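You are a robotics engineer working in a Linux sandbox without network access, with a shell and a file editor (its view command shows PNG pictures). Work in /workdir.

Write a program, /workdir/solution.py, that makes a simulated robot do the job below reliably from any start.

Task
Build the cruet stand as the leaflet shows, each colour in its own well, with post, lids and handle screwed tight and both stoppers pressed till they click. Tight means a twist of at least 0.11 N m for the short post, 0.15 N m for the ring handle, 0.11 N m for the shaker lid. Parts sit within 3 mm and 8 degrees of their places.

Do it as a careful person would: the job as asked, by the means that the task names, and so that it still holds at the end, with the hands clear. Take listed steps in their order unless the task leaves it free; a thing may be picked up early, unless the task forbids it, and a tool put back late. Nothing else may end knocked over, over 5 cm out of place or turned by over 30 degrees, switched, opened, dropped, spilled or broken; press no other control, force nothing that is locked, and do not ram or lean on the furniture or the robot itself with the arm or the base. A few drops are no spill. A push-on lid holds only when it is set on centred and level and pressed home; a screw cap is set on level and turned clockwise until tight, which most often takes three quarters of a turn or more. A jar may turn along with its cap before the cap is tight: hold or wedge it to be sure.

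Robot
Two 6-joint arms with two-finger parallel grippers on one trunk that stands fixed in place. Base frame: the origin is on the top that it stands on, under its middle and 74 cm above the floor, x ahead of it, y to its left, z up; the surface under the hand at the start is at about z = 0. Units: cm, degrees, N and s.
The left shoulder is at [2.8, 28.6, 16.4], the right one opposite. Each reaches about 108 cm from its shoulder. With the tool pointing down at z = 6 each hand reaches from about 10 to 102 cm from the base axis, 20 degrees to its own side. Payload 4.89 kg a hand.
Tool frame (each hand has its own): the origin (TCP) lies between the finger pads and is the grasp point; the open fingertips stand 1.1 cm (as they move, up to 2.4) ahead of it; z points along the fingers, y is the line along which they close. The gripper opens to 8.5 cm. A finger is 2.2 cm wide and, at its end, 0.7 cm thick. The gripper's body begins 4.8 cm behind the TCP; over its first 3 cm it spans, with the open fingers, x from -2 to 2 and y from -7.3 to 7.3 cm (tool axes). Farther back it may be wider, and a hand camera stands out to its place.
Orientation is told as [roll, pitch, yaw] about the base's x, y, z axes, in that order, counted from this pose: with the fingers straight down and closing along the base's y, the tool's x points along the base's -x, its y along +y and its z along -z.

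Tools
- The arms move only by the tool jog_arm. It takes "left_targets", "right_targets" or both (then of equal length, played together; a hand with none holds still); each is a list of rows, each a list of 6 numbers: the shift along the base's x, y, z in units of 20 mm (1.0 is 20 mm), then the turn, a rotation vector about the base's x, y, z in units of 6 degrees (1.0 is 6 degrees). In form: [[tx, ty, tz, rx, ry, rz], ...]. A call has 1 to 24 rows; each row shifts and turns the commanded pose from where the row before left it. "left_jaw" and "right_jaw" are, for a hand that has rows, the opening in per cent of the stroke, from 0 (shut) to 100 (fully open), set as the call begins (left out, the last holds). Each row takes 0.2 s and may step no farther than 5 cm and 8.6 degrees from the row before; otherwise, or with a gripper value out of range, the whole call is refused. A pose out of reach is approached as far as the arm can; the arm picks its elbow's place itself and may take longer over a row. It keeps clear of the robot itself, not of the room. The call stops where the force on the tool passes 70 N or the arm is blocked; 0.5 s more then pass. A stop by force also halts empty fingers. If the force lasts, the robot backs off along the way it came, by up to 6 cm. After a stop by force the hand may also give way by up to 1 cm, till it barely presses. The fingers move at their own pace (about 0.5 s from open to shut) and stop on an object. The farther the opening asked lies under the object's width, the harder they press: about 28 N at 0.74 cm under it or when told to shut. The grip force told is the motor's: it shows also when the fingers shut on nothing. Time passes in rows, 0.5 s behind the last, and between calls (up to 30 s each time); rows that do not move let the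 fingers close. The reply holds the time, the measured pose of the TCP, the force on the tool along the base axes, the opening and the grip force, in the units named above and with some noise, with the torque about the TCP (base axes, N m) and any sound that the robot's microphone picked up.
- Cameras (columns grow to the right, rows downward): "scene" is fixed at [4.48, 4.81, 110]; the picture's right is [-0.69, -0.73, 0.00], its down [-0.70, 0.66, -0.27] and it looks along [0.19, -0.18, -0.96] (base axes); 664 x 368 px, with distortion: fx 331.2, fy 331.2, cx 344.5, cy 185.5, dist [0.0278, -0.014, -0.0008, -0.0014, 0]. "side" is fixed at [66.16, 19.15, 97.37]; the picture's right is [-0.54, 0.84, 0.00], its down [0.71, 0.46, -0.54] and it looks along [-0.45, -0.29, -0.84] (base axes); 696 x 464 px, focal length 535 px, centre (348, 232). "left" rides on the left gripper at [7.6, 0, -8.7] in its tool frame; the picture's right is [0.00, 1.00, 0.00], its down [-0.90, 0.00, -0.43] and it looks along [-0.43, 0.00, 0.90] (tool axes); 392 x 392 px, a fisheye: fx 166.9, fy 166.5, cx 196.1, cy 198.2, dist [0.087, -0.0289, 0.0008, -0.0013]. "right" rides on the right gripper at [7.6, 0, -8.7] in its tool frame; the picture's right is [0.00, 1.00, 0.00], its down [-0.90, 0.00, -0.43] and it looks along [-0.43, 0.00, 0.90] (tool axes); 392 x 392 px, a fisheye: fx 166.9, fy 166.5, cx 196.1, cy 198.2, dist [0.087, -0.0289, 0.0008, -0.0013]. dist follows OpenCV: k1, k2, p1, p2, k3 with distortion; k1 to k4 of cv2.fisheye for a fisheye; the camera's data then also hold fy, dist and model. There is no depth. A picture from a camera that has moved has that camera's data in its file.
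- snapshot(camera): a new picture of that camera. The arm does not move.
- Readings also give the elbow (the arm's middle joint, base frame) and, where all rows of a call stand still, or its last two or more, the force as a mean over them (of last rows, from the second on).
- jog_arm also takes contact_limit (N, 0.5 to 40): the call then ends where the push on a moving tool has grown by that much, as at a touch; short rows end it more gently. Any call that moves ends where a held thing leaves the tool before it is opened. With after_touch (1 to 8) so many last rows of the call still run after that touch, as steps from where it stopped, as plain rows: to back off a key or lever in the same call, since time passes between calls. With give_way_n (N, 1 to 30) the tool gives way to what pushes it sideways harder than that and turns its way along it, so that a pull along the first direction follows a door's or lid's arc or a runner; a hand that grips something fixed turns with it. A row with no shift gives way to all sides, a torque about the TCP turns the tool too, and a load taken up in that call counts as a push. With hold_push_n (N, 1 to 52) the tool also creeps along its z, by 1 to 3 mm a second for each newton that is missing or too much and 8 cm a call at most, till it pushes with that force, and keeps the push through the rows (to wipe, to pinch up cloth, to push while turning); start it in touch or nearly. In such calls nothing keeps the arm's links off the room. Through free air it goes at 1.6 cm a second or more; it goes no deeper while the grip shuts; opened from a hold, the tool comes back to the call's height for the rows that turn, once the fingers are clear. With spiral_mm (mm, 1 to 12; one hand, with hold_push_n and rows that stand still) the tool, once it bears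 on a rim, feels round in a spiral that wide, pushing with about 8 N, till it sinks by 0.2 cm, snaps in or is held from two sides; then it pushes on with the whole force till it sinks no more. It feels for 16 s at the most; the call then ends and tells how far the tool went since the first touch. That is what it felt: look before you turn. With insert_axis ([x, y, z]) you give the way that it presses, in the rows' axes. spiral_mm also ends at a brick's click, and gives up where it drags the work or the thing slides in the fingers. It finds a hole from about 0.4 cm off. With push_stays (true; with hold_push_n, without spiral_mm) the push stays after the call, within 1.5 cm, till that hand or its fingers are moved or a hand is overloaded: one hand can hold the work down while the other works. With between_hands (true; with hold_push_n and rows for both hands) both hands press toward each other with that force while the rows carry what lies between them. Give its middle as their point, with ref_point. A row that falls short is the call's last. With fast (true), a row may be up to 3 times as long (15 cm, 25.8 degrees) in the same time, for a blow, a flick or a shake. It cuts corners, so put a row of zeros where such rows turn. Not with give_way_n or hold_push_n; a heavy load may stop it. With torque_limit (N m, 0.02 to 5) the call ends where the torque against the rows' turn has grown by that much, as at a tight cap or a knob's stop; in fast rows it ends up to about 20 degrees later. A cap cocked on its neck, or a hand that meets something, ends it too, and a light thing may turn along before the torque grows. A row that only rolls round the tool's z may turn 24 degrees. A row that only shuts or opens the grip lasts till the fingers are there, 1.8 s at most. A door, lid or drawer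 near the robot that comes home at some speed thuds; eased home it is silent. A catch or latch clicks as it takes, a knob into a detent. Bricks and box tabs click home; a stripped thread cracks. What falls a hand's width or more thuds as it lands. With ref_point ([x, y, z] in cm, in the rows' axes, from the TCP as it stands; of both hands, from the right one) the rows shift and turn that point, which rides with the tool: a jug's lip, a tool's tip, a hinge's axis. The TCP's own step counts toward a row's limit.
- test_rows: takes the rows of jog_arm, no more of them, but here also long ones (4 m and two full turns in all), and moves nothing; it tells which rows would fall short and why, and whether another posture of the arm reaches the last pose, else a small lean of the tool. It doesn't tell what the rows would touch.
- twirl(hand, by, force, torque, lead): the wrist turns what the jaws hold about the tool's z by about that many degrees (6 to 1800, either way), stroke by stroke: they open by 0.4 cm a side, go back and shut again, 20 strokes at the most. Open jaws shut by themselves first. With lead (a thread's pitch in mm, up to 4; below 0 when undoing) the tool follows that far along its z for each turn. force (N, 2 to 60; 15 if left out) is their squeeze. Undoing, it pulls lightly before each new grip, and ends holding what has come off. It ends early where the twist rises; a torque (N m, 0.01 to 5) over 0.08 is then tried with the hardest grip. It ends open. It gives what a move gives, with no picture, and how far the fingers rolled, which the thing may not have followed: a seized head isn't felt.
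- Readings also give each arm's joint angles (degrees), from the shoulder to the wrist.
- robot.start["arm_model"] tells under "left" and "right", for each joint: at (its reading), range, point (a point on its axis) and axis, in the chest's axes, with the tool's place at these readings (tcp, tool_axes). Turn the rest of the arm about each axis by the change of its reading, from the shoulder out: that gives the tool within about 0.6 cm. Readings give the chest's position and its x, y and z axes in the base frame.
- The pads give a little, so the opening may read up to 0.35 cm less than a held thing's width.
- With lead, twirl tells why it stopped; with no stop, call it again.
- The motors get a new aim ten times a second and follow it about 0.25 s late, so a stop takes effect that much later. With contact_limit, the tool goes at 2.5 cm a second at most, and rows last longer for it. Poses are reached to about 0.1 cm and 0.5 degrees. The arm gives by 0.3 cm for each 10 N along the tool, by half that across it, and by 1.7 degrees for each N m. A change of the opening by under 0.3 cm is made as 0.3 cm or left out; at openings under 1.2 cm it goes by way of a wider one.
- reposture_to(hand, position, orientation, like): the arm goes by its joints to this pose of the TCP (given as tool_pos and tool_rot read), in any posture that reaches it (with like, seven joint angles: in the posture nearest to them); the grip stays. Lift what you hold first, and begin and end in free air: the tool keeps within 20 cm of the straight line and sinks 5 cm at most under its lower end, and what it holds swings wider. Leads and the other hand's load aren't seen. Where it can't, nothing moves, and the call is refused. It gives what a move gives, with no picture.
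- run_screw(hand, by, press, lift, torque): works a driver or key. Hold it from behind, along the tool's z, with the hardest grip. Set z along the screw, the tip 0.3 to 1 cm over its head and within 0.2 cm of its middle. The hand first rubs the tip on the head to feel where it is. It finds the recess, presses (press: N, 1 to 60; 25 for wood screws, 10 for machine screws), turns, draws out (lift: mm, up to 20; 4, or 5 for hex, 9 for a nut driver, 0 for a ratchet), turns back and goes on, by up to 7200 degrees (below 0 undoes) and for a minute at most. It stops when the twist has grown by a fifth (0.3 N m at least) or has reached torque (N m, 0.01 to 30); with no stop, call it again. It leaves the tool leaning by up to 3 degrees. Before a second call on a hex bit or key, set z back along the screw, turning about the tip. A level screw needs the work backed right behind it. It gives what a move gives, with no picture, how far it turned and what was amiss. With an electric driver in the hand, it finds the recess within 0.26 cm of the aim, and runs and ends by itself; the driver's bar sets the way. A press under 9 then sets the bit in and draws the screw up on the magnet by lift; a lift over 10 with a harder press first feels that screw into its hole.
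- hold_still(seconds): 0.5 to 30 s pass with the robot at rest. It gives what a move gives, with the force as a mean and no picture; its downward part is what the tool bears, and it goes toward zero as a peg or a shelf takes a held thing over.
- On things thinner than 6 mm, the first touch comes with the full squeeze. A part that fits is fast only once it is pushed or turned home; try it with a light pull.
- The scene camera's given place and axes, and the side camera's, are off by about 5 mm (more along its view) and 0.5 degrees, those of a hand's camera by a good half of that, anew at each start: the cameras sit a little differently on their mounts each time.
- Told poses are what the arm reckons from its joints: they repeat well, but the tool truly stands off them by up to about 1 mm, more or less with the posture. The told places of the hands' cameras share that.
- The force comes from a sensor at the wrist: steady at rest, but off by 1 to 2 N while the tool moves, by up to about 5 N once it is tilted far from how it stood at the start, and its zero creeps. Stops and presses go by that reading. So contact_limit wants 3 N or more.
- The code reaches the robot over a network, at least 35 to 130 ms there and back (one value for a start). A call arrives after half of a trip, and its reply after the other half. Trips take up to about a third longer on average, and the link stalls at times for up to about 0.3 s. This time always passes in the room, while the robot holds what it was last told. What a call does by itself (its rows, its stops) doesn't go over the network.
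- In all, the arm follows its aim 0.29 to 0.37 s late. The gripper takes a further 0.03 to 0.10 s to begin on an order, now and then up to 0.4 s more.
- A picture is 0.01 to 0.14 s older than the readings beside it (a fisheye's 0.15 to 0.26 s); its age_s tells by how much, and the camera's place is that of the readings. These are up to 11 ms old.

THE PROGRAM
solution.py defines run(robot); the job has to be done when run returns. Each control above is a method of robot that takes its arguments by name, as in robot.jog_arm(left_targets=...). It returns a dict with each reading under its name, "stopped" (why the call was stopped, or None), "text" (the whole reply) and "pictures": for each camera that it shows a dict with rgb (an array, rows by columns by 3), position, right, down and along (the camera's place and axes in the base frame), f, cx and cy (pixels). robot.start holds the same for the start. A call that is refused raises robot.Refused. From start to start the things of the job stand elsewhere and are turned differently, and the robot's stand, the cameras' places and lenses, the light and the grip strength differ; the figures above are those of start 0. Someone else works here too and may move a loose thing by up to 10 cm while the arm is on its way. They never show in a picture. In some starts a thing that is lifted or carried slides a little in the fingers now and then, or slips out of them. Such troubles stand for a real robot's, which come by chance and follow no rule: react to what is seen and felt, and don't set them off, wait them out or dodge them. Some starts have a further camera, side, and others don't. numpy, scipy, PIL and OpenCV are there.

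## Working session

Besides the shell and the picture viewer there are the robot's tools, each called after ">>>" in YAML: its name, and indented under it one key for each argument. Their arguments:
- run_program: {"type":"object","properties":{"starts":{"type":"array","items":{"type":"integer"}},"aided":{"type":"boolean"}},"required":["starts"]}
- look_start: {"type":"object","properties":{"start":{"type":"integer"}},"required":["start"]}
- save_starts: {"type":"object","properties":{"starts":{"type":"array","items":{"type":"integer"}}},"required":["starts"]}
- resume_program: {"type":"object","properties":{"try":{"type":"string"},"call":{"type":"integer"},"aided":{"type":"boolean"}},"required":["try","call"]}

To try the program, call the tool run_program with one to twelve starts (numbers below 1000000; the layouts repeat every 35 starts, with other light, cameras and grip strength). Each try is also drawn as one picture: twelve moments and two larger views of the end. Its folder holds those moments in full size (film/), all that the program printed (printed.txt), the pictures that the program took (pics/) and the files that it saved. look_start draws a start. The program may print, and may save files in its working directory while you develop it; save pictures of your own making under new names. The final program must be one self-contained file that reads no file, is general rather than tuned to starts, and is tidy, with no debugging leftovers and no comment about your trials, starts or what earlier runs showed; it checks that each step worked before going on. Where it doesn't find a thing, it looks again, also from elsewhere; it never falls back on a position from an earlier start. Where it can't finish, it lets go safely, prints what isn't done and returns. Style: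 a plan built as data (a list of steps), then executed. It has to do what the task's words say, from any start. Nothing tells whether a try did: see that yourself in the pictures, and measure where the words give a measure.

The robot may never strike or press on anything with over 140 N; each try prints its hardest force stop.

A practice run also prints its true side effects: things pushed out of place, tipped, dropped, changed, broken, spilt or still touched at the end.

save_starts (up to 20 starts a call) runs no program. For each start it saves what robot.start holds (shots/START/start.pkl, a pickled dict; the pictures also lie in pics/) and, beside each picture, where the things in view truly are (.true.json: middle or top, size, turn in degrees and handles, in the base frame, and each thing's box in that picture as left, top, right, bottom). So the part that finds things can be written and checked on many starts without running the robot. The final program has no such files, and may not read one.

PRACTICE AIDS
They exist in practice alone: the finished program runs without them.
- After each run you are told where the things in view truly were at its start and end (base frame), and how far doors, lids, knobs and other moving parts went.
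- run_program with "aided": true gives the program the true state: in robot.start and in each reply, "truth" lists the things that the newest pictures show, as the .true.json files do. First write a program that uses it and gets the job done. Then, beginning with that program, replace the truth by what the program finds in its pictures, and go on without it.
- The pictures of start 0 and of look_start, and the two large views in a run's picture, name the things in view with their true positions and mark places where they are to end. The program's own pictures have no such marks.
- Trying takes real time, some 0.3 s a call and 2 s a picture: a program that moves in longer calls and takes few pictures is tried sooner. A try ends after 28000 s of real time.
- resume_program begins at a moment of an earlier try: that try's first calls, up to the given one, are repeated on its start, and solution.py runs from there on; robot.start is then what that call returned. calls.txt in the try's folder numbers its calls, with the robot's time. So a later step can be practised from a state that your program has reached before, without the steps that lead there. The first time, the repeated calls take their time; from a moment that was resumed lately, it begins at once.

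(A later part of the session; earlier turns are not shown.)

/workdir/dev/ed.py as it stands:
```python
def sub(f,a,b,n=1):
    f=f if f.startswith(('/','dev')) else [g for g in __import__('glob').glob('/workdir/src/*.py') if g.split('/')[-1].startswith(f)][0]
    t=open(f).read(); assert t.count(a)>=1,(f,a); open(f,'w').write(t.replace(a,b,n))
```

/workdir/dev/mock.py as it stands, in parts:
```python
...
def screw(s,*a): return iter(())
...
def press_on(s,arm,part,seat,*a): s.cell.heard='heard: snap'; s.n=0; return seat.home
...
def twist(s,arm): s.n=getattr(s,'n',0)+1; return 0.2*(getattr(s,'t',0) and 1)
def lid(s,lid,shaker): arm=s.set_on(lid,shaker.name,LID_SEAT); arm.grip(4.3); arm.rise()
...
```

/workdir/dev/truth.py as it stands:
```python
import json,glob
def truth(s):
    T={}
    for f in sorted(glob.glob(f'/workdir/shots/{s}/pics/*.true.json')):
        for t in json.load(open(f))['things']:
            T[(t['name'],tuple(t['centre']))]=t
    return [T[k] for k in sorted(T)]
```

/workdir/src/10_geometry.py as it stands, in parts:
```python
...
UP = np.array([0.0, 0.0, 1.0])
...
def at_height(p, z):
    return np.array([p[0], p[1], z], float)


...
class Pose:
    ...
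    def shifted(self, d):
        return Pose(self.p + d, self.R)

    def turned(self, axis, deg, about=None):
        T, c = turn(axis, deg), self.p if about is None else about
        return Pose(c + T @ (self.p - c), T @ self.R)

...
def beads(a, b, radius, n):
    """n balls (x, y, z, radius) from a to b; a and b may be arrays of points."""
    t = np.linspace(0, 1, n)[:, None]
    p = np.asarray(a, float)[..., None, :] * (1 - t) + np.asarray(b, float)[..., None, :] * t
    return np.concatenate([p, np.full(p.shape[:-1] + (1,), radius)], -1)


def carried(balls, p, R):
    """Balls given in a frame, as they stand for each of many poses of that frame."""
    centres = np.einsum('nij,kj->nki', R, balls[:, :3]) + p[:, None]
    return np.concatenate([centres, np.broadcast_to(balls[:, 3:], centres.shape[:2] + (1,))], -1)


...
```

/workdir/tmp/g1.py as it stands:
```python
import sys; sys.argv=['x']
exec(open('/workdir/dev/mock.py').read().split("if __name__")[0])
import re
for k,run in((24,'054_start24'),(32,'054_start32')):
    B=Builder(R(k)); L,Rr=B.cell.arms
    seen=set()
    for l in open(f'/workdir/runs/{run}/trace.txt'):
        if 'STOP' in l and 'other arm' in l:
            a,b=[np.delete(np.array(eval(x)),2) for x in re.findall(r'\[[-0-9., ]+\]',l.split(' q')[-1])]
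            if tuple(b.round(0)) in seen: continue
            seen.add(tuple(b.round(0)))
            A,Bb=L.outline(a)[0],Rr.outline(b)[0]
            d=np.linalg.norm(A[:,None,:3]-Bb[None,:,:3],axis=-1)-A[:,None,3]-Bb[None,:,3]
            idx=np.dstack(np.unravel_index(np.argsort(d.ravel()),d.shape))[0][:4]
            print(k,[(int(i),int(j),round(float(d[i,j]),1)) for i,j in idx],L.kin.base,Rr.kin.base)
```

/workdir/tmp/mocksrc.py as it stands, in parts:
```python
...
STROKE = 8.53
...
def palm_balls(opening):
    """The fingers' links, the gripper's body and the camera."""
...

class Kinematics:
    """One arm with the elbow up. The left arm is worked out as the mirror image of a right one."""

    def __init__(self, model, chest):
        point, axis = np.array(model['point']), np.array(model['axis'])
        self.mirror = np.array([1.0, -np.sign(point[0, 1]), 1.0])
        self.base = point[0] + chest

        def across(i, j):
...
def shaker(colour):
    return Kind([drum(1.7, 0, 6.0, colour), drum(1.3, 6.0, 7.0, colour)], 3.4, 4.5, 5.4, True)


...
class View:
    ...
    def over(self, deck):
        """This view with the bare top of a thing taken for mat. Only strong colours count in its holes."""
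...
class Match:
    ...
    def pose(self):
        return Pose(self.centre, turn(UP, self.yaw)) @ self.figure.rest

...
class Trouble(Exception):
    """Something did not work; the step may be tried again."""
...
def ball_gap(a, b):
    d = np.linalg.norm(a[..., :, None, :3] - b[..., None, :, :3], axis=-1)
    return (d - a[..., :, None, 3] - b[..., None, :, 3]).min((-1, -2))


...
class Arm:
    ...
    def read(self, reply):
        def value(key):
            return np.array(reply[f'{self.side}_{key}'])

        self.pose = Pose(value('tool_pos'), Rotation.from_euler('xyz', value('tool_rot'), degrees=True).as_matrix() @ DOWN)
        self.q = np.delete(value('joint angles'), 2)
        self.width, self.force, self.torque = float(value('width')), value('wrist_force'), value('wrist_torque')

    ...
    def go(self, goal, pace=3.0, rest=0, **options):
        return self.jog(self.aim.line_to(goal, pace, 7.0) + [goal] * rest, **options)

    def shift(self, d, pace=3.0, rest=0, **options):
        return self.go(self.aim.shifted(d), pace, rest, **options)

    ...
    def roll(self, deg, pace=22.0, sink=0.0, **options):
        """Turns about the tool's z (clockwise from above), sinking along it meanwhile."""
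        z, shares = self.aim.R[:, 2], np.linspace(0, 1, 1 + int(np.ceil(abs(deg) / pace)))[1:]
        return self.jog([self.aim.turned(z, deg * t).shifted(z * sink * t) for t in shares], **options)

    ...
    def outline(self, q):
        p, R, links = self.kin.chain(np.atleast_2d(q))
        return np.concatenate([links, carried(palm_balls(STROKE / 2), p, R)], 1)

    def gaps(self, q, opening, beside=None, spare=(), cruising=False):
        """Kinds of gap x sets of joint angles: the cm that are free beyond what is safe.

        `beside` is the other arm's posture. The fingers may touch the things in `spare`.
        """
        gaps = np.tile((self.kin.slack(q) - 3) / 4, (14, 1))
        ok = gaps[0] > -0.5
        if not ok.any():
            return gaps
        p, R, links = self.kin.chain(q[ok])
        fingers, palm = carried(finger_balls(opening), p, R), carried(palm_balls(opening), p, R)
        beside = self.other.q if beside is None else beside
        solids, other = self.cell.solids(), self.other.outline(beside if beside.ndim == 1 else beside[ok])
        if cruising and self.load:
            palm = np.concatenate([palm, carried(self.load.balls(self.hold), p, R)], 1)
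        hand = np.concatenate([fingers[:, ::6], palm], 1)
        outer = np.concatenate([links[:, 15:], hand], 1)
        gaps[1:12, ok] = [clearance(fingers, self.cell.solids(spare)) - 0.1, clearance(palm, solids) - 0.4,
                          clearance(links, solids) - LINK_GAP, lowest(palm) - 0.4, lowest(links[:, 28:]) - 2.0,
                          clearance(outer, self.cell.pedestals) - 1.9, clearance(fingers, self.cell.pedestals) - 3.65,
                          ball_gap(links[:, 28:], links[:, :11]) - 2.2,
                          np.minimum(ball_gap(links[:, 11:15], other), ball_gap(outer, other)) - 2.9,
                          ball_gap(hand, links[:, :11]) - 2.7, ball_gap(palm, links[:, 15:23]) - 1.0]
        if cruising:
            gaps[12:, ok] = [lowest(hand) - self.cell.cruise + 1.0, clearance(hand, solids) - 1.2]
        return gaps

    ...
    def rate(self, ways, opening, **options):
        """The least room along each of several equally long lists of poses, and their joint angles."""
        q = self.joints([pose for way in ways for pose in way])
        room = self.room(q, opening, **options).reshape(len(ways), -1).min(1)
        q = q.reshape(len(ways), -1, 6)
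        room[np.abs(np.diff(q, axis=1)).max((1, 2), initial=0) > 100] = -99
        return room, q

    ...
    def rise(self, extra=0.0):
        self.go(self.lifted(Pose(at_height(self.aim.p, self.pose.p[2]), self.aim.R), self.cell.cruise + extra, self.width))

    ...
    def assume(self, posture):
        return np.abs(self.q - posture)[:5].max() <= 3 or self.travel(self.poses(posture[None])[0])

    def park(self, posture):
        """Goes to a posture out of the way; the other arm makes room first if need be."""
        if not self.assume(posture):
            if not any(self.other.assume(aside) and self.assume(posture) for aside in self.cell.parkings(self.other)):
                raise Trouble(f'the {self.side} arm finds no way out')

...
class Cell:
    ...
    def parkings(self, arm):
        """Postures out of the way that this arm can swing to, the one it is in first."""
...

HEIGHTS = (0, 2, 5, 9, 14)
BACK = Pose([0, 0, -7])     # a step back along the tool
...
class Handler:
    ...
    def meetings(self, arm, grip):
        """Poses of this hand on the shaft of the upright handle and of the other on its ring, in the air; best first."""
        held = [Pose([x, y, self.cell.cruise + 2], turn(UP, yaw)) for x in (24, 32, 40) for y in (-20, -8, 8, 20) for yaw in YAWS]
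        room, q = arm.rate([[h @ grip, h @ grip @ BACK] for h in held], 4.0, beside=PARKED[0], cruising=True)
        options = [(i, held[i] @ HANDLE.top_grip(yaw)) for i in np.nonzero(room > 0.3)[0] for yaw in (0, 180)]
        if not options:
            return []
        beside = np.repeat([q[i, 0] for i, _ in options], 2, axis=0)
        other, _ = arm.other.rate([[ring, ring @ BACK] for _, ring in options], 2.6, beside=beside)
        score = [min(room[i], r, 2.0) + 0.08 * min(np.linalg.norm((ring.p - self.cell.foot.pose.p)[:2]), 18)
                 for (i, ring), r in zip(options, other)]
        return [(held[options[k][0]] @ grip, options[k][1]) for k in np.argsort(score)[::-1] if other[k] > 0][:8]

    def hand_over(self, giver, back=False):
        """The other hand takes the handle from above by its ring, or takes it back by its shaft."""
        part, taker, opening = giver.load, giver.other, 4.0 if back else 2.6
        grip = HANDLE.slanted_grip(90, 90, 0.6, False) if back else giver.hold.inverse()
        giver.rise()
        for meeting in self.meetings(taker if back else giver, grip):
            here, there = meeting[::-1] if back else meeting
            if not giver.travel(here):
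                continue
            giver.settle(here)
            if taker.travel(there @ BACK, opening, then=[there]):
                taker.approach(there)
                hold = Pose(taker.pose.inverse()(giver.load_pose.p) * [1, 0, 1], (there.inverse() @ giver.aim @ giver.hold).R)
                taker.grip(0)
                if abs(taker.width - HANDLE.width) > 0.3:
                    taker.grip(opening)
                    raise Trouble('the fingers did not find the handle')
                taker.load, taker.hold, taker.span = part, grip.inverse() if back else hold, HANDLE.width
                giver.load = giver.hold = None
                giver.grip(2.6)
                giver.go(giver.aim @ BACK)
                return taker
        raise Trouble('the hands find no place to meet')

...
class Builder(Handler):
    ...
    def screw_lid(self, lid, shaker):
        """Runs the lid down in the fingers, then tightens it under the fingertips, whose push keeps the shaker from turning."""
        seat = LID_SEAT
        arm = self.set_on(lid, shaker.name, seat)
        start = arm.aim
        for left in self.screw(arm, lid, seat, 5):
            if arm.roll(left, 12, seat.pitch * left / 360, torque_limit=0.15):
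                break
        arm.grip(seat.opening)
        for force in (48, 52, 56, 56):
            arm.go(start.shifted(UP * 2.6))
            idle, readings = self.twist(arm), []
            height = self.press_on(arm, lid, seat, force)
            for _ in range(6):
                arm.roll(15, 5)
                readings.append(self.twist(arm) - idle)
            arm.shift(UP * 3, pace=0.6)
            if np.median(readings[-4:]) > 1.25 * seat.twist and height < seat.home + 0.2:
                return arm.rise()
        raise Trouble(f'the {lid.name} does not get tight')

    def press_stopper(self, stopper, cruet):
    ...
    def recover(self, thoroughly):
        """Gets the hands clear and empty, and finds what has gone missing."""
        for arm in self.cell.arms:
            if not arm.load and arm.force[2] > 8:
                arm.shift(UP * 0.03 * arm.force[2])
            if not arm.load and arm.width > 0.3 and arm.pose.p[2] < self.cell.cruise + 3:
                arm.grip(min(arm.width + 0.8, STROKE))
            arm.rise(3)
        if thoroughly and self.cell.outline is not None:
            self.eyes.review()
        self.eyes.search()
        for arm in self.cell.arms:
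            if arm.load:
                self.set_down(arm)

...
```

```bash
cd /workdir && cat > solution.py <<'EOF'
import numpy as np
np.set_printoptions(precision=2,suppress=True,linewidth=170)
def run(robot):
    h='left'
    def jog(rows,**k):
        r=robot.jog_arm(**{h+'_targets':[[x/2 for x in a[:3]]+[x/6 for x in a[3:]] for a in rows]},**k)
        if r['stopped'] and 'asked' not in r['stopped']: print('stopped',r['stopped'])
        return r
    def F(r): return np.array(r[h+'_wrist_force'])
    def T(r): return np.array(r[h+'_wrist_torque'])
    def P(r): return np.array(r[h+'_tool_pos'])
    def tr():
        t=robot.snapshot(camera=h)['truth']
        s=[x for x in t if x['name']=='salt shaker']; l=[x for x in t if x['name']=='shaker lid' and x['centre'][0]>34]
        if not s or not l: return np.zeros(2),0,0
        return np.array(l[0]['centre'][:2]),s[0]['yaw'],(s[0]['yaw']-l[0]['yaw'])%360
    Z=[0]*6
    def idle(): return np.mean([T(jog([Z,Z]))[2] for _ in range(4)])
    def push(r,force):
        dz=0
        for _ in range(14):
            if F(r)[2]>force-2: break
            s=min(.03*(force-F(r)[2]),.3); r=jog([[0,0,-s/2,0,0,0]]*2); dz+=s
        return r,dz
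    r=jog([[0,0,0,0,0,20]]*6); i=idle(); c,_,_=tr(); print('lid',c,'tool',P(r))
    r=jog([[0,0,0.15,0,0,0],Z]); r=jog([Z,Z],left_jaw=0); r,dz=push(r,18)
    jog([[0,0,0,0,0,-10]]*3); n=0
    for k in range(16):
        r=jog([[0,0,0,0,0,-2]]*2); n+=4; c,s,rel=tr(); print('grip',n,'T %.3f'%(T(r)[2]-i),'Fz',F(r)[2],s,rel)
    jog([[0,0,dz,0,0,0],Z]); jog([Z,Z],left_jaw=52); r=jog([[0,0,.6,0,0,(30+n)/4]]*4+[Z]*2) if 0 else jog([[0,0,0,0,0,(30+n)/4]]*4); r=jog([[0,0,.6,0,0,0]]*4); r=jog([Z,Z],left_jaw=0)
    def trial(force,comp,n=6):
        c,_,_=tr(); r=jog([Z,Z]); jog([[*(c-P(r)[:2]),0,0,0,0],Z]); i=idle()
        r=jog([[0,0,-.2,0,0,0]]*10,contact_limit=4); r,dz=push(r,force); out=[]; d=np.zeros(2); c0=c
        for _ in range(n):
            e=(c0-P(r)[:2])*comp; d+=e
            r=jog([[*(e/3),0,0,0,-5]]*3); c,s,rel=tr(); l=c-P(r)[:2]; f=F(r)
            out.append('%.2f/%.2f:%d'%(T(r)[2]-i,T(r)[2]-i-(l[0]*f[1]-l[1]*f[0])/100,rel))
        print(force,comp,'F',F(r),'off',l,'shaker',s,*out)
        jog([[*(-d/4),dz/4,0,0,0]]*4); jog([[0,0,.5,0,0,0]]+[[0,0,0,0,0,15]]*n)
    trial(48,0); trial(48,0); trial(48,.8); trial(48,.8); trial(62,0); trial(62,.8); trial(62,.8)
EOF
```

```text
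(no output)
```

>>> resume_program:
  try: "054_start34"
  call: 552
  aided: true

```text
start 34: the program ran to its end; ended at 1082 s after 269 calls; force stops 1, the hardest at 70 N; side effects: none; picture: runs/056_start34/film.png
truly, at the start (base frame, cm): cruet stand foot middle [33.3, 2.9, 1.6], turned -175.0 degrees; guard plate middle [44.9, -47.2, 0.9], turned 37.0 degrees; oil cruet middle [52.9, -12.9, 5.9], turned 83.0 degrees; vinegar cruet middle [28.7, 19.7, 5.9], turned -105.0 degrees; salt shaker middle [20.9, -12.3, 3.5], turned 97.0 degrees; pepper shaker middle [52.0, 1.5, 3.5], turned -167.0 degrees; toothpick cup middle [43.1, -25.5, 3.1], turned -165.0 degrees; short post middle [33.4, -8.4, 0.9], turned -172.0 degrees; ring handle middle [43.0, 20.8, 0.6], turned 141.0 degrees; shaker lid middle [10.8, -22.2, 0.9], turned 62.0 degrees; shaker lid middle [9.5, -7.9, 0.9], turned -62.0 degrees; cruet stopper middle [34.4, -15.4, 1.3], turned 71.0 degrees; cruet stopper middle [41.2, 14.1, 1.3], turned -120.0 degrees; parts block middle [48.0, 13.5, 1.2], turned -90.0 degrees; leaflet middle [71.2, -17.0, 13.3], turned -88.0 degrees
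truly, at the end (base frame, cm): cruet stand foot middle [33.5, 3.3, 1.6], turned -177.0 degrees; guard plate middle [33.5, 3.3, 5.5], turned -177.0 degrees; oil cruet middle [52.9, -12.9, 5.9], turned 83.0 degrees; vinegar cruet middle [28.7, 19.7, 5.9], turned -105.0 degrees; salt shaker middle [36.5, 7.1, 4.7], turned -34.0 degrees; pepper shaker middle [30.1, 6.8, 4.7], turned 88.0 degrees; toothpick cup middle [33.7, -0.8, 4.3], turned -163.0 degrees; short post middle [33.5, 3.3, 4.7], turned -24.0 degrees; ring handle middle [43.0, 20.8, 0.6], turned 141.0 degrees; shaker lid middle [36.5, 7.1, 8.1], turned 143.0 degrees; shaker lid middle [30.1, 6.8, 8.1], turned 63.0 degrees; cruet stopper middle [34.4, -15.4, 1.3], turned 71.0 degrees; cruet stopper middle [41.2, 14.1, 1.3], turned -120.0 degrees; parts block middle [48.0, 13.5, 1.2], turned -90.0 degrees; leaflet middle [71.2, -17.0, 13.3], turned -88.0 degrees
lid [36.2  6.8] tool [36.23  6.91  9.75]
grip 4 T 0.018 Fz 14.9 91.0 146.0
grip 8 T 0.028 Fz 15.0 90.0 149.0
grip 12 T 0.018 Fz 14.8 90.0 153.0
grip 16 T 0.028 Fz 14.6 90.0 157.0
grip 20 T 0.028 Fz 14.7 89.0 160.0
grip 24 T 0.058 Fz 15.2 88.0 163.0
grip 28 T 0.028 Fz 14.1 87.0 166.0
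grip 32 T 0.068 Fz 15.0 86.0 169.0
grip 36 T 0.068 Fz 14.8 84.0 171.0
grip 40 T 0.088 Fz 11.8 81.0 172.0
grip 44 T 0.058 Fz 11.7 77.0 172.0
grip 48 T 0.068 Fz 11.9 73.0 172.0
grip 52 T 0.088 Fz 12.3 69.0 172.0
grip 56 T 0.058 Fz 12.4 65.0 172.0
grip 60 T 0.038 Fz 11.5 61.0 172.0
grip 64 T 0.048 Fz 11.9 57.0 172.0
48 0 F [-3.2 -4.3 47.6] off [0.02 0.59] shaker 46.0 0.06/0.06:172 0.09/0.08:175 0.12/0.10:175 0.09/0.07:175 0.12/0.10:175 0.12/0.10:174
48 0 F [-4.  -7.4 45.4] off [-0.22  0.51] shaker 37.0 0.09/0.08:175 0.10/0.08:175 0.10/0.08:175 0.14/0.11:175 0.12/0.08:174 0.10/0.06:175
48 0.8 F [-1.7 -4.6 45.6] off [-0.01  0.08] shaker 22.0 0.09/0.09:175 0.09/0.09:176 0.08/0.08:177 0.08/0.08:178 0.09/0.09:179 0.16/0.16:179
48 0.8 F [-1.3 -3.9 45.8] off [0.01 0.15] shaker 8.0 0.10/0.10:179 0.04/0.03:179 0.08/0.09:179 0.11/0.11:180 0.11/0.10:180 0.11/0.10:181
62 0 F [-5.4 -5.8 60.6] off [-0.1   0.51] shaker -3.0 0.15/0.15:181 0.08/0.07:183 0.16/0.14:183 0.15/0.13:183 0.15/0.13:183 0.15/0.12:183
stopped stopped in row 3 (left hand): the force on the tool passed its limit at 70 N (the readings are from after the stop); the commanded pose is now the measured one
62 0.8 F [-0.8 -0.2  6. ] off [0.02 0.26] shaker -19.0 0.18/0.17:184 0.09/0.09:183 0.09/0.09:183 0.06/0.04:183 -0.00/-0.01:183 0.03/0.02:183
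62 0.8 F [-0.1 -8.1 58.1] off [0.03 0.32] shaker -35.0 0.09/0.09:183 0.06/0.06:183 0.06/0.07:183 0.14/0.15:183 0.13/0.13:183 0.12/0.12:183
```

```bash
cd /workdir && for d in runs/05[234]_*; do echo $(basename $d) $(grep -h "# twist" $d/trace.txt | awk '{printf "%.3f ",$3}') $(grep -c "roll<screw_tight" $d/trace.txt); done; n=$(grep -n "# twist" runs/054_start34/trace.txt | head -1 | cut -d: -f1); sed -n "$((n-22)),${n}p" runs/054_start34/trace.txt | cut -d' ' -f1,3,5- | sed 's/, /,/g' | cut -c1-130; grep -h "grip_force" runs/054_start34/*.txt | head -2
```

```text
052_start20 0.200 0.260 30
052_start21 0.201 14
052_start23 0.201 0.271 32
052_start24 5
052_start25 0.192 0.274 32
052_start26 0.220 0.269 38
052_start27 0.210 0.302 30
052_start28 0.190 0.288 31
053_start30 0.218 0.259 30
053_start31 0.190 0.269 29
054_start21 0.220 0.270 32
054_start24 0.199 13
054_start25 0.190 0.280 31
054_start26 0.169 0.280 52
054_start32 0.199 0.260 27
054_start33 0.190 0.270 28
054_start34 0.190 0.270 33
054_start9 0.200 0.280 33
226 screw<screw_tight<screw_post [33.31,2.89,5.32] [0.1,0.1,94.8] w1.8 F[-1.6,-0.8,3.1] T[-0.01,0.0,0.01] 
227 roll<screw_tight<screw_post [33.28,2.93,5.28] [0.0,0.4,-25.2] w1.8 F[-3.5,1.0,3.0] T[-0.1,0.03,0.03] 
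228 screw<screw_tight<screw_post [33.3,2.87,5.3] [0.0,0.3,-25.2] w1.8 F[0.0,0.4,-0.2] T[-0.07,0.01,0.01] 
229 grip<screw<screw_tight [33.31,2.87,5.31] [0.0,0.3,-25.2] w2.81 F[-0.3,0.4,0.1] T[-0.06,-0.05,0.01] 
230 roll<screw<screw_tight [33.31,2.86,5.33] [0.0,-0.1,95.0] w2.81 F[0.2,-0.2,0.0] T[0.02,0.02,0.0] 
231 screw<screw_tight<screw_post [33.32,2.86,5.32] [0.0,-0.1,94.8] w2.81 F[0.3,0.3,0.1] T[-0.03,0.03,0.01] 
232 grip<shut_on<screw [33.33,2.86,5.34] [-0.1,-0.1,94.7] w1.8 F[0.9,0.0,0.7] T[0.01,0.04,0.0] 
233 screw<screw_tight<screw_post [33.33,2.86,5.34] [-0.1,-0.1,94.7] w1.8 F[0.1,-0.4,3.2] T[-0.01,0.05,0.0] 
234 roll<screw_tight<screw_post [33.34,2.87,5.29] [-0.1,-0.1,-10.0] w1.77 F[0.1,0.3,0.7] T[-0.04,-0.01,-0.04] ['topped in row 15 (
235 roll<screw_tight<screw_post [33.34,2.87,5.29] [-0.1,-0.1,-14.6] w1.77 F[0.2,0.0,0.2] T[-0.01,0.02,0.09] 
236 roll<screw_tight<screw_post [33.33,2.86,5.29] [-0.1,-0.1,-19.6] w1.77 F[-0.2,0.3,0.3] T[-0.04,-0.01,0.12] 
237 roll<screw_tight<screw_post [33.33,2.86,5.29] [-0.1,-0.1,-24.6] w1.77 F[0.3,-0.2,0.4] T[0.03,0.04,0.16] 
238 screw<screw_tight<screw_post [33.32,2.85,5.34] [-0.1,-0.1,-24.8] w1.77 F[0.4,0.0,-4.5] T[0.01,0.06,-0.01] 
239 grip<screw<screw_tight [33.3,2.86,5.39] [-0.1,-0.1,-24.8] w2.75 F[0.6,0.3,-0.1] T[-0.04,0.09,-0.01] 
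240 roll<screw<screw_tight [33.31,2.84,5.49] [-0.3,0.0,95.3] w2.75 F[0.3,0.0,-0.1] T[0.01,0.04,0.0] 
241 screw<screw_tight<screw_post [33.31,2.87,5.05] [-0.3,0.0,94.8] w2.75 F[0.0,0.2,0.5] T[-0.02,0.0,0.02] 
242 grip<shut_on<screw [33.3,2.88,5.07] [-0.3,-0.1,94.8] w1.77 F[0.0,0.1,1.1] T[0.0,0.08,0.02] 
243 screw<screw_tight<screw_post [33.3,2.88,5.07] [-0.2,-0.1,94.8] w1.77 F[-0.7,-0.7,6.0] T[-0.06,0.11,0.0] 
244 roll<screw_tight<screw_post [33.3,2.89,5.06] [-0.2,0.0,90.1] w1.77 F[-1.1,-1.4,5.4] T[0.02,0.05,0.19] 
245 roll<screw_tight<screw_post [33.31,2.89,5.06] [-0.2,0.0,85.1] w1.77 F[-1.1,-0.8,5.3] T[-0.07,0.0,0.2] 
246 roll<screw_tight<screw_post [33.31,2.89,5.06] [-0.2,0.0,80.2] w1.77 F[-0.5,-1.2,5.1] T[-0.01,0.11,0.23] 
247 grip<screw_tight<screw_post [33.31,2.89,5.05] [-0.2,0.0,80.2] w3.08 F[0.4,0.0,0.2] T[0.0,0.07,0.02] 
# 0.18998686994531488
```

```bash
cd /workdir && cat > solution.py <<'EOF'
import numpy as np
np.set_printoptions(precision=2,suppress=True,linewidth=170)
from scipy.spatial.transform import Rotation as Ro
def run(robot):
    h='left'
    def jog(rows,**k):
        r=robot.jog_arm(**{h+'_targets':[[x/2 for x in a[:3]]+[x/6 for x in a[3:]] for a in rows]},**k)
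        if r['stopped'] and 'asked' not in r['stopped']: print('stopped',r['stopped'])
        return r
    def F(r): return np.array(r[h+'_wrist_force'])
    def T(r): return np.array(r[h+'_wrist_torque'])
    def P(r): return np.array(r[h+'_tool_pos'])
    def tr():
        t=robot.snapshot(camera=h)['truth']
        s=[x for x in t if x['name']=='salt shaker']; l=[x for x in t if x['name']=='shaker lid' and x['centre'][0]>34]
        if not s or not l: return np.zeros(2),0,0
        return np.array(l[0]['centre'][:2]),s[0]['yaw'],(s[0]['yaw']-l[0]['yaw'])%360
    Z=[0]*6
    def idle(): return np.mean([T(jog([Z,Z]))[2] for _ in range(4)])
    def push(r,force):
        dz=0
        for _ in range(14):
            if F(r)[2]>force-2: break
            s=min(.03*(force-F(r)[2]),.3); r=jog([[0,0,-s/2,0,0,0]]*2); dz+=s
        return r,dz
    r=jog([[0,0,0,0,0,20]]*6); i=idle(); c,_,_=tr(); print('lid',c,'tool',P(r))
    r=jog([[0,0,0.15,0,0,0],Z]); r=jog([Z,Z],left_jaw=0); r,dz=push(r,14)
    jog([[0,0,0,0,0,-10]]*6); r,d2=push(r,14); dz+=d2; n=0
    for force in (14,20,24,28):
        r=jog([Z,Z]); r,d2=push(r,force); dz+=d2; out=[]; z=P(r)[2]
        for k in range(4):
            r=jog([[0,0,0,0,0,-2.5]]*2); n+=5; out.append(T(r)[2]-i)
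        print('grip',force,np.array(out),'Fz',F(r)[2],'z',z,P(r)[2],tr()[1:])
    jog([Z,Z],left_jaw=52); r=jog([[0,0,dz/8,0,0,(60+n)/8]]*8); r=jog([[0,0,(12.6-P(r)[2])/4,0,0,0]]*4); r=jog([Z,Z],left_jaw=0)
    def trial(force,off,tilt,n=6,step=12):
        c,_,_=tr(); r=jog([Z,Z]); yaw=np.radians(r[h+'_tool_rot'][2]); u=np.array([np.cos(yaw),np.sin(yaw)])
        w=np.array([-u[1],u[0],0])*tilt   # +u side goes down
        jog([[*(c+u*(off+2.39*np.radians(tilt))-P(r)[:2]),0,*w],Z]); i=idle(); f0=F(jog([Z,Z,Z]))
        r=jog([[0,0,-.2,0,0,0]]*10,contact_limit=4); r,dz=push(r,force); out=[]; d=np.zeros(2); a=u*off
        for _ in range(n):
            b=Ro.from_euler('z',-step,degrees=True).apply([*a,0])[:2]; e=b-a; a=b; d+=e
            r=jog([[*(e/3),0,0,0,-step/3]]*3); c,s,rel=tr(); l=c-P(r)[:2]; f=F(r)-f0
            out.append('%.2f/%.2f/%.0fN:%d'%(T(r)[2]-i,T(r)[2]-i-(l[0]*f[1]-l[1]*f[0])/100,np.hypot(*f[:2]),rel))
        print(force,off,tilt,'F',F(r),'off',l,'c',c,'shaker',s,*out)
        jog([[0,0,dz/4,0,0,0]]*4); jog([[0,0,.7,0,0,0]]+[[*(-d/n),0,0,0,step]]*n+[[0,0,0,*-w]])
    trial(36,.9,3); trial(48,.9,3); trial(58,.9,3); trial(58,.9,3)
EOF
```

```text
(no output)
```

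>>> resume_program:
  try: "054_start34"
  call: 552
  aided: true

```text
start 34: the program crashed; ended at 886 s after 50 calls; force stops 0; side effects: none; picture: runs/057_start34/film.png
truly, at the start (base frame, cm): cruet stand foot middle [33.3, 2.9, 1.6], turned -175.0 degrees; guard plate middle [44.9, -47.2, 0.9], turned 37.0 degrees; oil cruet middle [52.9, -12.9, 5.9], turned 83.0 degrees; vinegar cruet middle [28.7, 19.7, 5.9], turned -105.0 degrees; salt shaker middle [20.9, -12.3, 3.5], turned 97.0 degrees; pepper shaker middle [52.0, 1.5, 3.5], turned -167.0 degrees; toothpick cup middle [43.1, -25.5, 3.1], turned -165.0 degrees; short post middle [33.4, -8.4, 0.9], turned -172.0 degrees; ring handle middle [43.0, 20.8, 0.6], turned 141.0 degrees; shaker lid middle [10.8, -22.2, 0.9], turned 62.0 degrees; shaker lid middle [9.5, -7.9, 0.9], turned -62.0 degrees; cruet stopper middle [34.4, -15.4, 1.3], turned 71.0 degrees; cruet stopper middle [41.2, 14.1, 1.3], turned -120.0 degrees; parts block middle [48.0, 13.5, 1.2], turned -90.0 degrees; leaflet middle [71.2, -17.0, 13.3], turned -88.0 degrees
truly, at the end (base frame, cm): cruet stand foot middle [33.3, 3.0, 1.6], turned -176.0 degrees; guard plate middle [33.3, 3.0, 5.5], turned -178.0 degrees; oil cruet middle [52.9, -12.9, 5.9], turned 83.0 degrees; vinegar cruet middle [28.7, 19.7, 5.9], turned -105.0 degrees; salt shaker middle [36.4, 6.8, 4.7], turned 22.0 degrees; pepper shaker middle [29.8, 6.5, 4.7], turned 88.0 degrees; toothpick cup middle [33.5, -1.1, 4.3], turned -162.0 degrees; short post middle [33.3, 3.0, 4.7], turned -23.0 degrees; ring handle middle [43.0, 20.8, 0.6], turned 141.0 degrees; shaker lid middle [36.4, 6.8, 8.1], turned -156.0 degrees; shaker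 lid middle [29.8, 6.5, 8.1], turned 63.0 degrees; cruet stopper middle [34.4, -15.4, 1.3], turned 71.0 degrees; cruet stopper middle [41.2, 14.1, 1.3], turned -120.0 degrees; parts block middle [48.0, 13.5, 1.2], turned -90.0 degrees; leaflet middle [71.2, -17.0, 13.3], turned -88.0 degrees
lid [36.2  6.8] tool [36.23  6.91  9.75]
grip 14 [0.06 0.07 0.04 0.07] Fz 12.4 z 9.89 9.85 (80.0, 174.0)
grip 20 [0.11 0.08 0.07 0.07] Fz 18.9 z 9.17 9.16 (59.0, 176.0)
grip 24 [0.13 0.1  0.08 0.13] Fz 24.5 z 9.15 9.11 (41.0, 177.0)
grip 28 [0.13 0.09 0.14 0.17] Fz 27.4 z 9.1 9.09 (22.0, 177.0)
Traceback (most recent call last):
  File "solution.py", line 34, in run
    jog([Z,Z],left_jaw=52); r=jog([[0,0,dz/8,0,0,(60+n)/8]]*8); r=jog([[0,0,(12.6-P(r)[2])/4,0,0,0]]*4); r=jog([Z,Z],left_jaw=0)
                              ~~~^^^^^^^^^^^^^^^^^^^^^^^^^^^^^
  File "solution.py", line 7, in jog
    r=robot.jog_arm(**{h+'_targets':[[x/2 for x in a[:3]]+[x/6 for x in a[3:]] for a in rows]},**k)
Refused: row 1 steps farther than a row can; nothing moved
```

```bash
cd /workdir && python3 - <<'EOF'
s=open('solution.py').read()
s=s.replace("for force in (14,20,24,28):","for force in (14,):").replace("r=jog([[0,0,dz/8,0,0,(60+n)/8]]*8);","r=jog([[0,0,dz/2,0,0,0]]*2+[[0,0,0,0,0,(60+n)/8]]*8);")
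s=s.replace("jog([[0,0,.7,0,0,0]]+[[*(-d/n),0,0,0,step]]*n+[[0,0,0,*-w]])","jog([[0,0,.7,0,0,0]]+[[*(-d/n/2),0,0,0,step/2]]*2*n+[[0,0,0,*-w]])")
open('solution.py','w').write(s)
EOF
```

```text
(no output)
```

>>> resume_program:
  try: "054_start34"
  call: 552
  aided: true

```text
start 34: the program ran to its end; ended at 984 s after 144 calls; force stops 0; side effects: none; picture: runs/058_start34/film.png
truly, at the start (base frame, cm): cruet stand foot middle [33.3, 2.9, 1.6], turned -175.0 degrees; guard plate middle [44.9, -47.2, 0.9], turned 37.0 degrees; oil cruet middle [52.9, -12.9, 5.9], turned 83.0 degrees; vinegar cruet middle [28.7, 19.7, 5.9], turned -105.0 degrees; salt shaker middle [20.9, -12.3, 3.5], turned 97.0 degrees; pepper shaker middle [52.0, 1.5, 3.5], turned -167.0 degrees; toothpick cup middle [43.1, -25.5, 3.1], turned -165.0 degrees; short post middle [33.4, -8.4, 0.9], turned -172.0 degrees; ring handle middle [43.0, 20.8, 0.6], turned 141.0 degrees; shaker lid middle [10.8, -22.2, 0.9], turned 62.0 degrees; shaker lid middle [9.5, -7.9, 0.9], turned -62.0 degrees; cruet stopper middle [34.4, -15.4, 1.3], turned 71.0 degrees; cruet stopper middle [41.2, 14.1, 1.3], turned -120.0 degrees; parts block middle [48.0, 13.5, 1.2], turned -90.0 degrees; leaflet middle [71.2, -17.0, 13.3], turned -88.0 degrees
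truly, at the end (base frame, cm): cruet stand foot middle [33.4, 2.8, 1.6], turned -177.0 degrees; guard plate middle [33.4, 2.8, 5.5], turned -178.0 degrees; oil cruet middle [52.9, -12.9, 5.9], turned 83.0 degrees; vinegar cruet middle [28.7, 19.7, 5.9], turned -105.0 degrees; salt shaker middle [36.5, 6.5, 4.7], turned 32.0 degrees; pepper shaker middle [30.0, 6.3, 4.7], turned 89.0 degrees; toothpick cup middle [33.5, -1.4, 4.3], turned -163.0 degrees; short post middle [33.4, 2.8, 4.7], turned -24.0 degrees; ring handle middle [43.0, 20.8, 0.6], turned 141.0 degrees; shaker lid middle [36.5, 6.5, 8.1], turned -149.0 degrees; shaker lid middle [30.0, 6.3, 8.1], turned 64.0 degrees; cruet stopper middle [34.4, -15.4, 1.3], turned 71.0 degrees; cruet stopper middle [41.2, 14.1, 1.3], turned -120.0 degrees; parts block middle [48.0, 13.5, 1.2], turned -90.0 degrees; leaflet middle [71.2, -17.0, 13.3], turned -88.0 degrees
lid [36.2  6.8] tool [36.23  6.91  9.75]
grip 14 [0.06 0.07 0.04 0.07] Fz 12.4 z 9.89 9.85 (80.0, 174.0)
36 0.9 3 F [-0.3  5.1 36.6] off [-0.9   0.35] c [36.5  6.6] shaker 69.0 0.03/0.08/5N:174 0.04/0.11/7N:174 0.02/0.07/6N:174 0.04/0.10/7N:174 0.05/0.09/6N:174 0.08/0.12/5N:174
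48 0.9 3 F [-0.9  5.  47.5] off [-0.96  0.53] c [36.6  6.6] shaker 58.0 0.04/0.12/7N:174 0.03/0.10/7N:174 0.04/0.09/5N:174 0.08/0.13/6N:175 0.06/0.11/5N:174 0.02/0.06/5N:174
58 0.9 3 F [-2.2  6.4 57. ] off [-1.04  0.32] c [36.6  6.5] shaker 45.0 0.02/0.12/8N:176 0.06/0.15/8N:176 0.04/0.13/8N:176 0.08/0.16/8N:177 0.09/0.17/7N:176 0.09/0.16/7N:177
58 0.9 3 F [-0.9  7.1 57.1] off [-0.89  0.32] c [36.7  6.4] shaker 32.0 0.00/0.09/8N:178 0.05/0.13/8N:180 0.09/0.15/7N:181 0.08/0.13/6N:181 0.05/0.10/6N:181 0.10/0.16/6N:181
```

```bash
cd /workdir
cat > tmp/p2.py <<'EOF'
import sys; sys.path.insert(0,'dev')
from ed import sub
sub('85','''        for force in (48, 52, 56, 56):
            arm.go(start.shifted(UP * 2.6))
            idle, readings = self.twist(arm), []
            height = self.press_on(arm, lid, seat, force)
            for _ in range(6):
                arm.roll(15, 5)
                readings.append(self.twist(arm) - idle)
            arm.shift(UP * 3, pace=0.6)
            if np.median(readings[-4:]) > 1.25 * seat.twist and height < seat.home + 0.2:
                return arm.rise()
        raise Trouble(f'the {lid.name} does not get tight')
''','''        for force in (48, 59, 59, 59):
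            arm.go(over)
            idle, height = self.twist(arm), self.press_on(arm, lid, seat, force)
            for _ in range(seat.stroke // 15):
                drift = at_height(0.5 * (over.p - arm.pose.p), 0.02 * (arm.force[2] - force))
                arm.go(arm.aim.shifted(drift).turned(UP, -15))
                readings.append(self.twist(arm) - idle)
            arm.shift(UP * 3, pace=0.6)
            if (reached := np.mean(sorted(readings)[-3:])) > 1.6 * seat.twist:
                break
        arm.rise()
        if reached < 1.15 * seat.twist or height > seat.home + 0.2:
            raise Trouble(f'the {lid.name} does not get tight')
''')
sub('85','''        start = arm.aim
        for left in self.screw(arm, lid, seat, 5):''','''        over, readings = arm.aim.shifted(UP * 2.6), []
        for left in self.screw(arm, lid, seat, 5):''')
sub('85','''            arm.rise(3)
        if thoroughly''','''            try:
                arm.rise(3)
            except Blocked:
                arm.other.give_way()
        if thoroughly''')
sub('50','''    def park(self, posture):
        """Goes to a posture out of the way; the other arm makes room first if need be."""
        if not self.assume(posture):
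            if not any(self.other.assume(aside) and self.assume(posture) for aside in self.cell.parkings(self.other)):
                raise Trouble(f'the {self.side} arm finds no way out')''','''    def give_way(self):
        """Parks as far from the other arm as it can."""
        other = self.other.outline(self.other.q)
        return any(map(self.assume, sorted(self.cell.parkings(self), key=lambda q: -ball_gap(self.outline(q), other)[0])))

    def park(self, posture):
        if not (self.assume(posture) or self.other.give_way() and self.assume(posture)):
            raise Trouble(f'the {self.side} arm finds no way out')''')
sub('50','''        return np.concatenate([links, carried(palm_balls(STROKE / 2), p, R)], 1)''','''        return np.concatenate([links, carried(np.r_[palm_balls(STROKE / 2), FINGERS], p, R)], 1)''')
sub('50','''                          np.minimum(ball_gap(links[:, 11:15], other), ball_gap(outer, other)) - 2.9,''','''                          np.minimum(ball_gap(links[:, 11:], other), ball_gap(hand, other[:, :-len(FINGERS)])) - 3.1,''')
sub('20','''class Kinematics:''','''FINGERS = beads([0, -2.5, 0.5], [0, 2.5, 0.5], 1.8, 3)     # roughly, whatever their opening


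class Kinematics:''')
sub('80','''        beside = np.repeat([q[i, 0] for i, _ in options], 2, axis=0)
        other, _ = arm.other.rate([[ring, ring @ BACK] for _, ring in options], 2.6, beside=beside)
''','''        beside = np.concatenate([q[i, [0, 0, 1]] for i, _ in options])
        other, _ = arm.other.rate([[ring @ BACK, ring, ring] for _, ring in options], 2.6, beside=beside)
''')
sub('80','''                 for (i, ring), r in zip(options, other)]
''','''                 - self.cell.whim * self.cell.dice.random() for (i, ring), r in zip(options, other)]
''')
sub('80','''                giver.go(giver.aim @ BACK)
''','''                with suppress(Blocked):
                    giver.go(giver.aim @ BACK)
''')
sub('80','HEIGHTS = (0, 2, 5, 9, 14)','HEIGHTS = (0, 2, 5, 9, 15)')
EOF
python3 tmp/p2.py && python3 tmp/g1.py && grep -n "def turned" -A4 src/10_geometry.py && grep -n "def at_height" -A3 src/10_geometry.py && (time python3 dev/mock.py 0 34) 2>&1 | cut -c1-200 | tail -24
```

```text
24 [(70, 25, 0.5), (69, 25, 0.9), (71, 25, 1.1), (69, 24, 1.3)] [ 6.  42.  16.4] [  6.  -42.   16.4]
32 [(32, 11, 2.7), (31, 11, 3.2), (33, 11, 3.5), (71, 70, 3.9)] [ 6.  42.  16.4] [  6.  -42.   16.4]
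32 [(32, 11, 2.8), (31, 11, 3.3), (71, 70, 3.5), (33, 11, 3.6)] [ 6.  42.  16.4] [  6.  -42.   16.4]
32 [(32, 11, 2.8), (71, 70, 3.0), (31, 11, 3.3), (71, 69, 3.3)] [ 6.  42.  16.4] [  6.  -42.   16.4]
32 [(32, 11, 2.8), (31, 11, 3.3), (71, 70, 3.3), (33, 11, 3.6)] [ 6.  42.  16.4] [  6.  -42.   16.4]
71:    def turned(self, axis, deg, about=None):
72-        T, c = turn(axis, deg), self.p if about is None else about
73-        return Pose(c + T @ (self.p - c), T @ self.R)
74-
75-    def step_to(self, other):
31:def at_height(p, z):
32-    return np.array([p[0], p[1], z], float)
33-
34-
Still running in the background as job /tmp/bash_jobs.1000/35be60bc3d59 (pid 10115).
```

```bash
cat /tmp/bash_jobs.1000/35be60bc3d59/stdout | tail -50; cat /tmp/bash_jobs.1000/35be60bc3d59/stderr | tail
```

```text
24 [(70, 25, 0.5), (69, 25, 0.9), (71, 25, 1.1), (69, 24, 1.3)] [ 6.  42.  16.4] [  6.  -42.   16.4]
32 [(32, 11, 2.7), (31, 11, 3.2), (33, 11, 3.5), (71, 70, 3.9)] [ 6.  42.  16.4] [  6.  -42.   16.4]
32 [(32, 11, 2.8), (31, 11, 3.3), (71, 70, 3.5), (33, 11, 3.6)] [ 6.  42.  16.4] [  6.  -42.   16.4]
32 [(32, 11, 2.8), (71, 70, 3.0), (31, 11, 3.3), (71, 69, 3.3)] [ 6.  42.  16.4] [  6.  -42.   16.4]
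32 [(32, 11, 2.8), (31, 11, 3.3), (71, 70, 3.3), (33, 11, 3.6)] [ 6.  42.  16.4] [  6.  -42.   16.4]
71:    def turned(self, axis, deg, about=None):
72-        T, c = turn(axis, deg), self.p if about is None else about
73-        return Pose(c + T @ (self.p - c), T @ self.R)
74-
75-    def step_to(self, other):
31:def at_height(p, z):
32-    return np.array([p[0], p[1], z], float)
33-
34-
1 0 ok 29s post>rL(20,-9) post>rU(52,4) lid 1>rU(34,-22) oil>rU(26,-10) stopper 2>rL(24,-2) stopper 2>rU(30,-14) 
0 0 ok 38s oil>rU(30,22) cup>rU(18,-16) lid 1>rU(18,-16) stopper 1>rL(47,-19) stopper 1>rU(18,-16) stopper 2>rL(46,-4) stopper 2>rU(46,-2) 
4 0 ok 30s vinegar>lU(28,22) oil>rU(18,-16) post>rLe(32,-35) post>lU(26,10) stopper 1>rL(23,9) stopper 1>rU(24,10) 
6 0 ok 39s lid 2>rU(22,-12) oil>rU(36,-14) stopper 1>lL(30,-8) stopper 1>lU(22,-14) stopper 2>lL(37,9) stopper 2>lU(30,26) handle>lL(30,-20) 
11 0 ok 36s post>rL(48,-41) post>rU(20,-16) lid 2>rU(32,-22) stopper 1>rL(38,-16) stopper 1>rU(28,-16) stopper 2>rLe(41,-9) stopper 2>rU(42,0) handle>rLe(40,-16) 
14 0 ok 49s oil>rU(22,8) post>rL(55,26) post>lU(38,2) stopper 1>rL(47,-31) stopper 1>rU(46,-16) handle>rL(22,8) 
22 0 ok 31s post>lL(52,51) post>lU(32,30) pepper>lU(18,16) salt>lU(18,16) oil>rU(42,-10) stopper 1>rLe(35,-15) stopper 1>rU(46,-2) 
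29 0 ok 41s vinegar>rU(46,-18) plate>rU(32,-32) stopper 1>lL(25,-7) stopper 1>lU(50,8) stopper 2>lL(23,-5) stopper 2>lU(24,-6) handle>lL(28,-16) 
33 0 ok 40s vinegar>lU(22,-4) salt>rU(28,-16) lid 1>lU(34,0) stopper 1>lL(33,1) stopper 1>lU(42,0) stopper 2>lL(33,1) stopper 2>lU(42,0) 
ok 35 of 35
     oil n 47  z mean 16, >22: 0, >32: 0   over stand 4.5   length 39
    post n 76  z mean 14, >22: 0, >32: 0   over stand 4.8   length 27
   plate n 71  z mean 17, >22: 0, >32: 0   over stand 5.1   length 27
     cup n 37  z mean 15, >22: 1, >32: 0   over stand 3.7   length 39
  pepper n 37  z mean 15, >22: 0, >32: 0   over stand 4.8   length 35
    salt n 40  z mean 15, >22: 1, >32: 1   over stand 4.2   length 36
     lid n 84  z mean 15, >22: 0, >32: 0   over stand 4.0   length 35
 vinegar n 47  z mean 15, >22: 0, >32: 0   over stand 4.5   length 41
 stopper n177  z mean 16, >22: 0, >32: 0   over stand 2.2   length 30
  handle n 74  z mean 18, >22: 0, >32: 0   over stand 5.0   length 33

real	9m40.040s
user	18m3.345s
sys	0m42.539s
```

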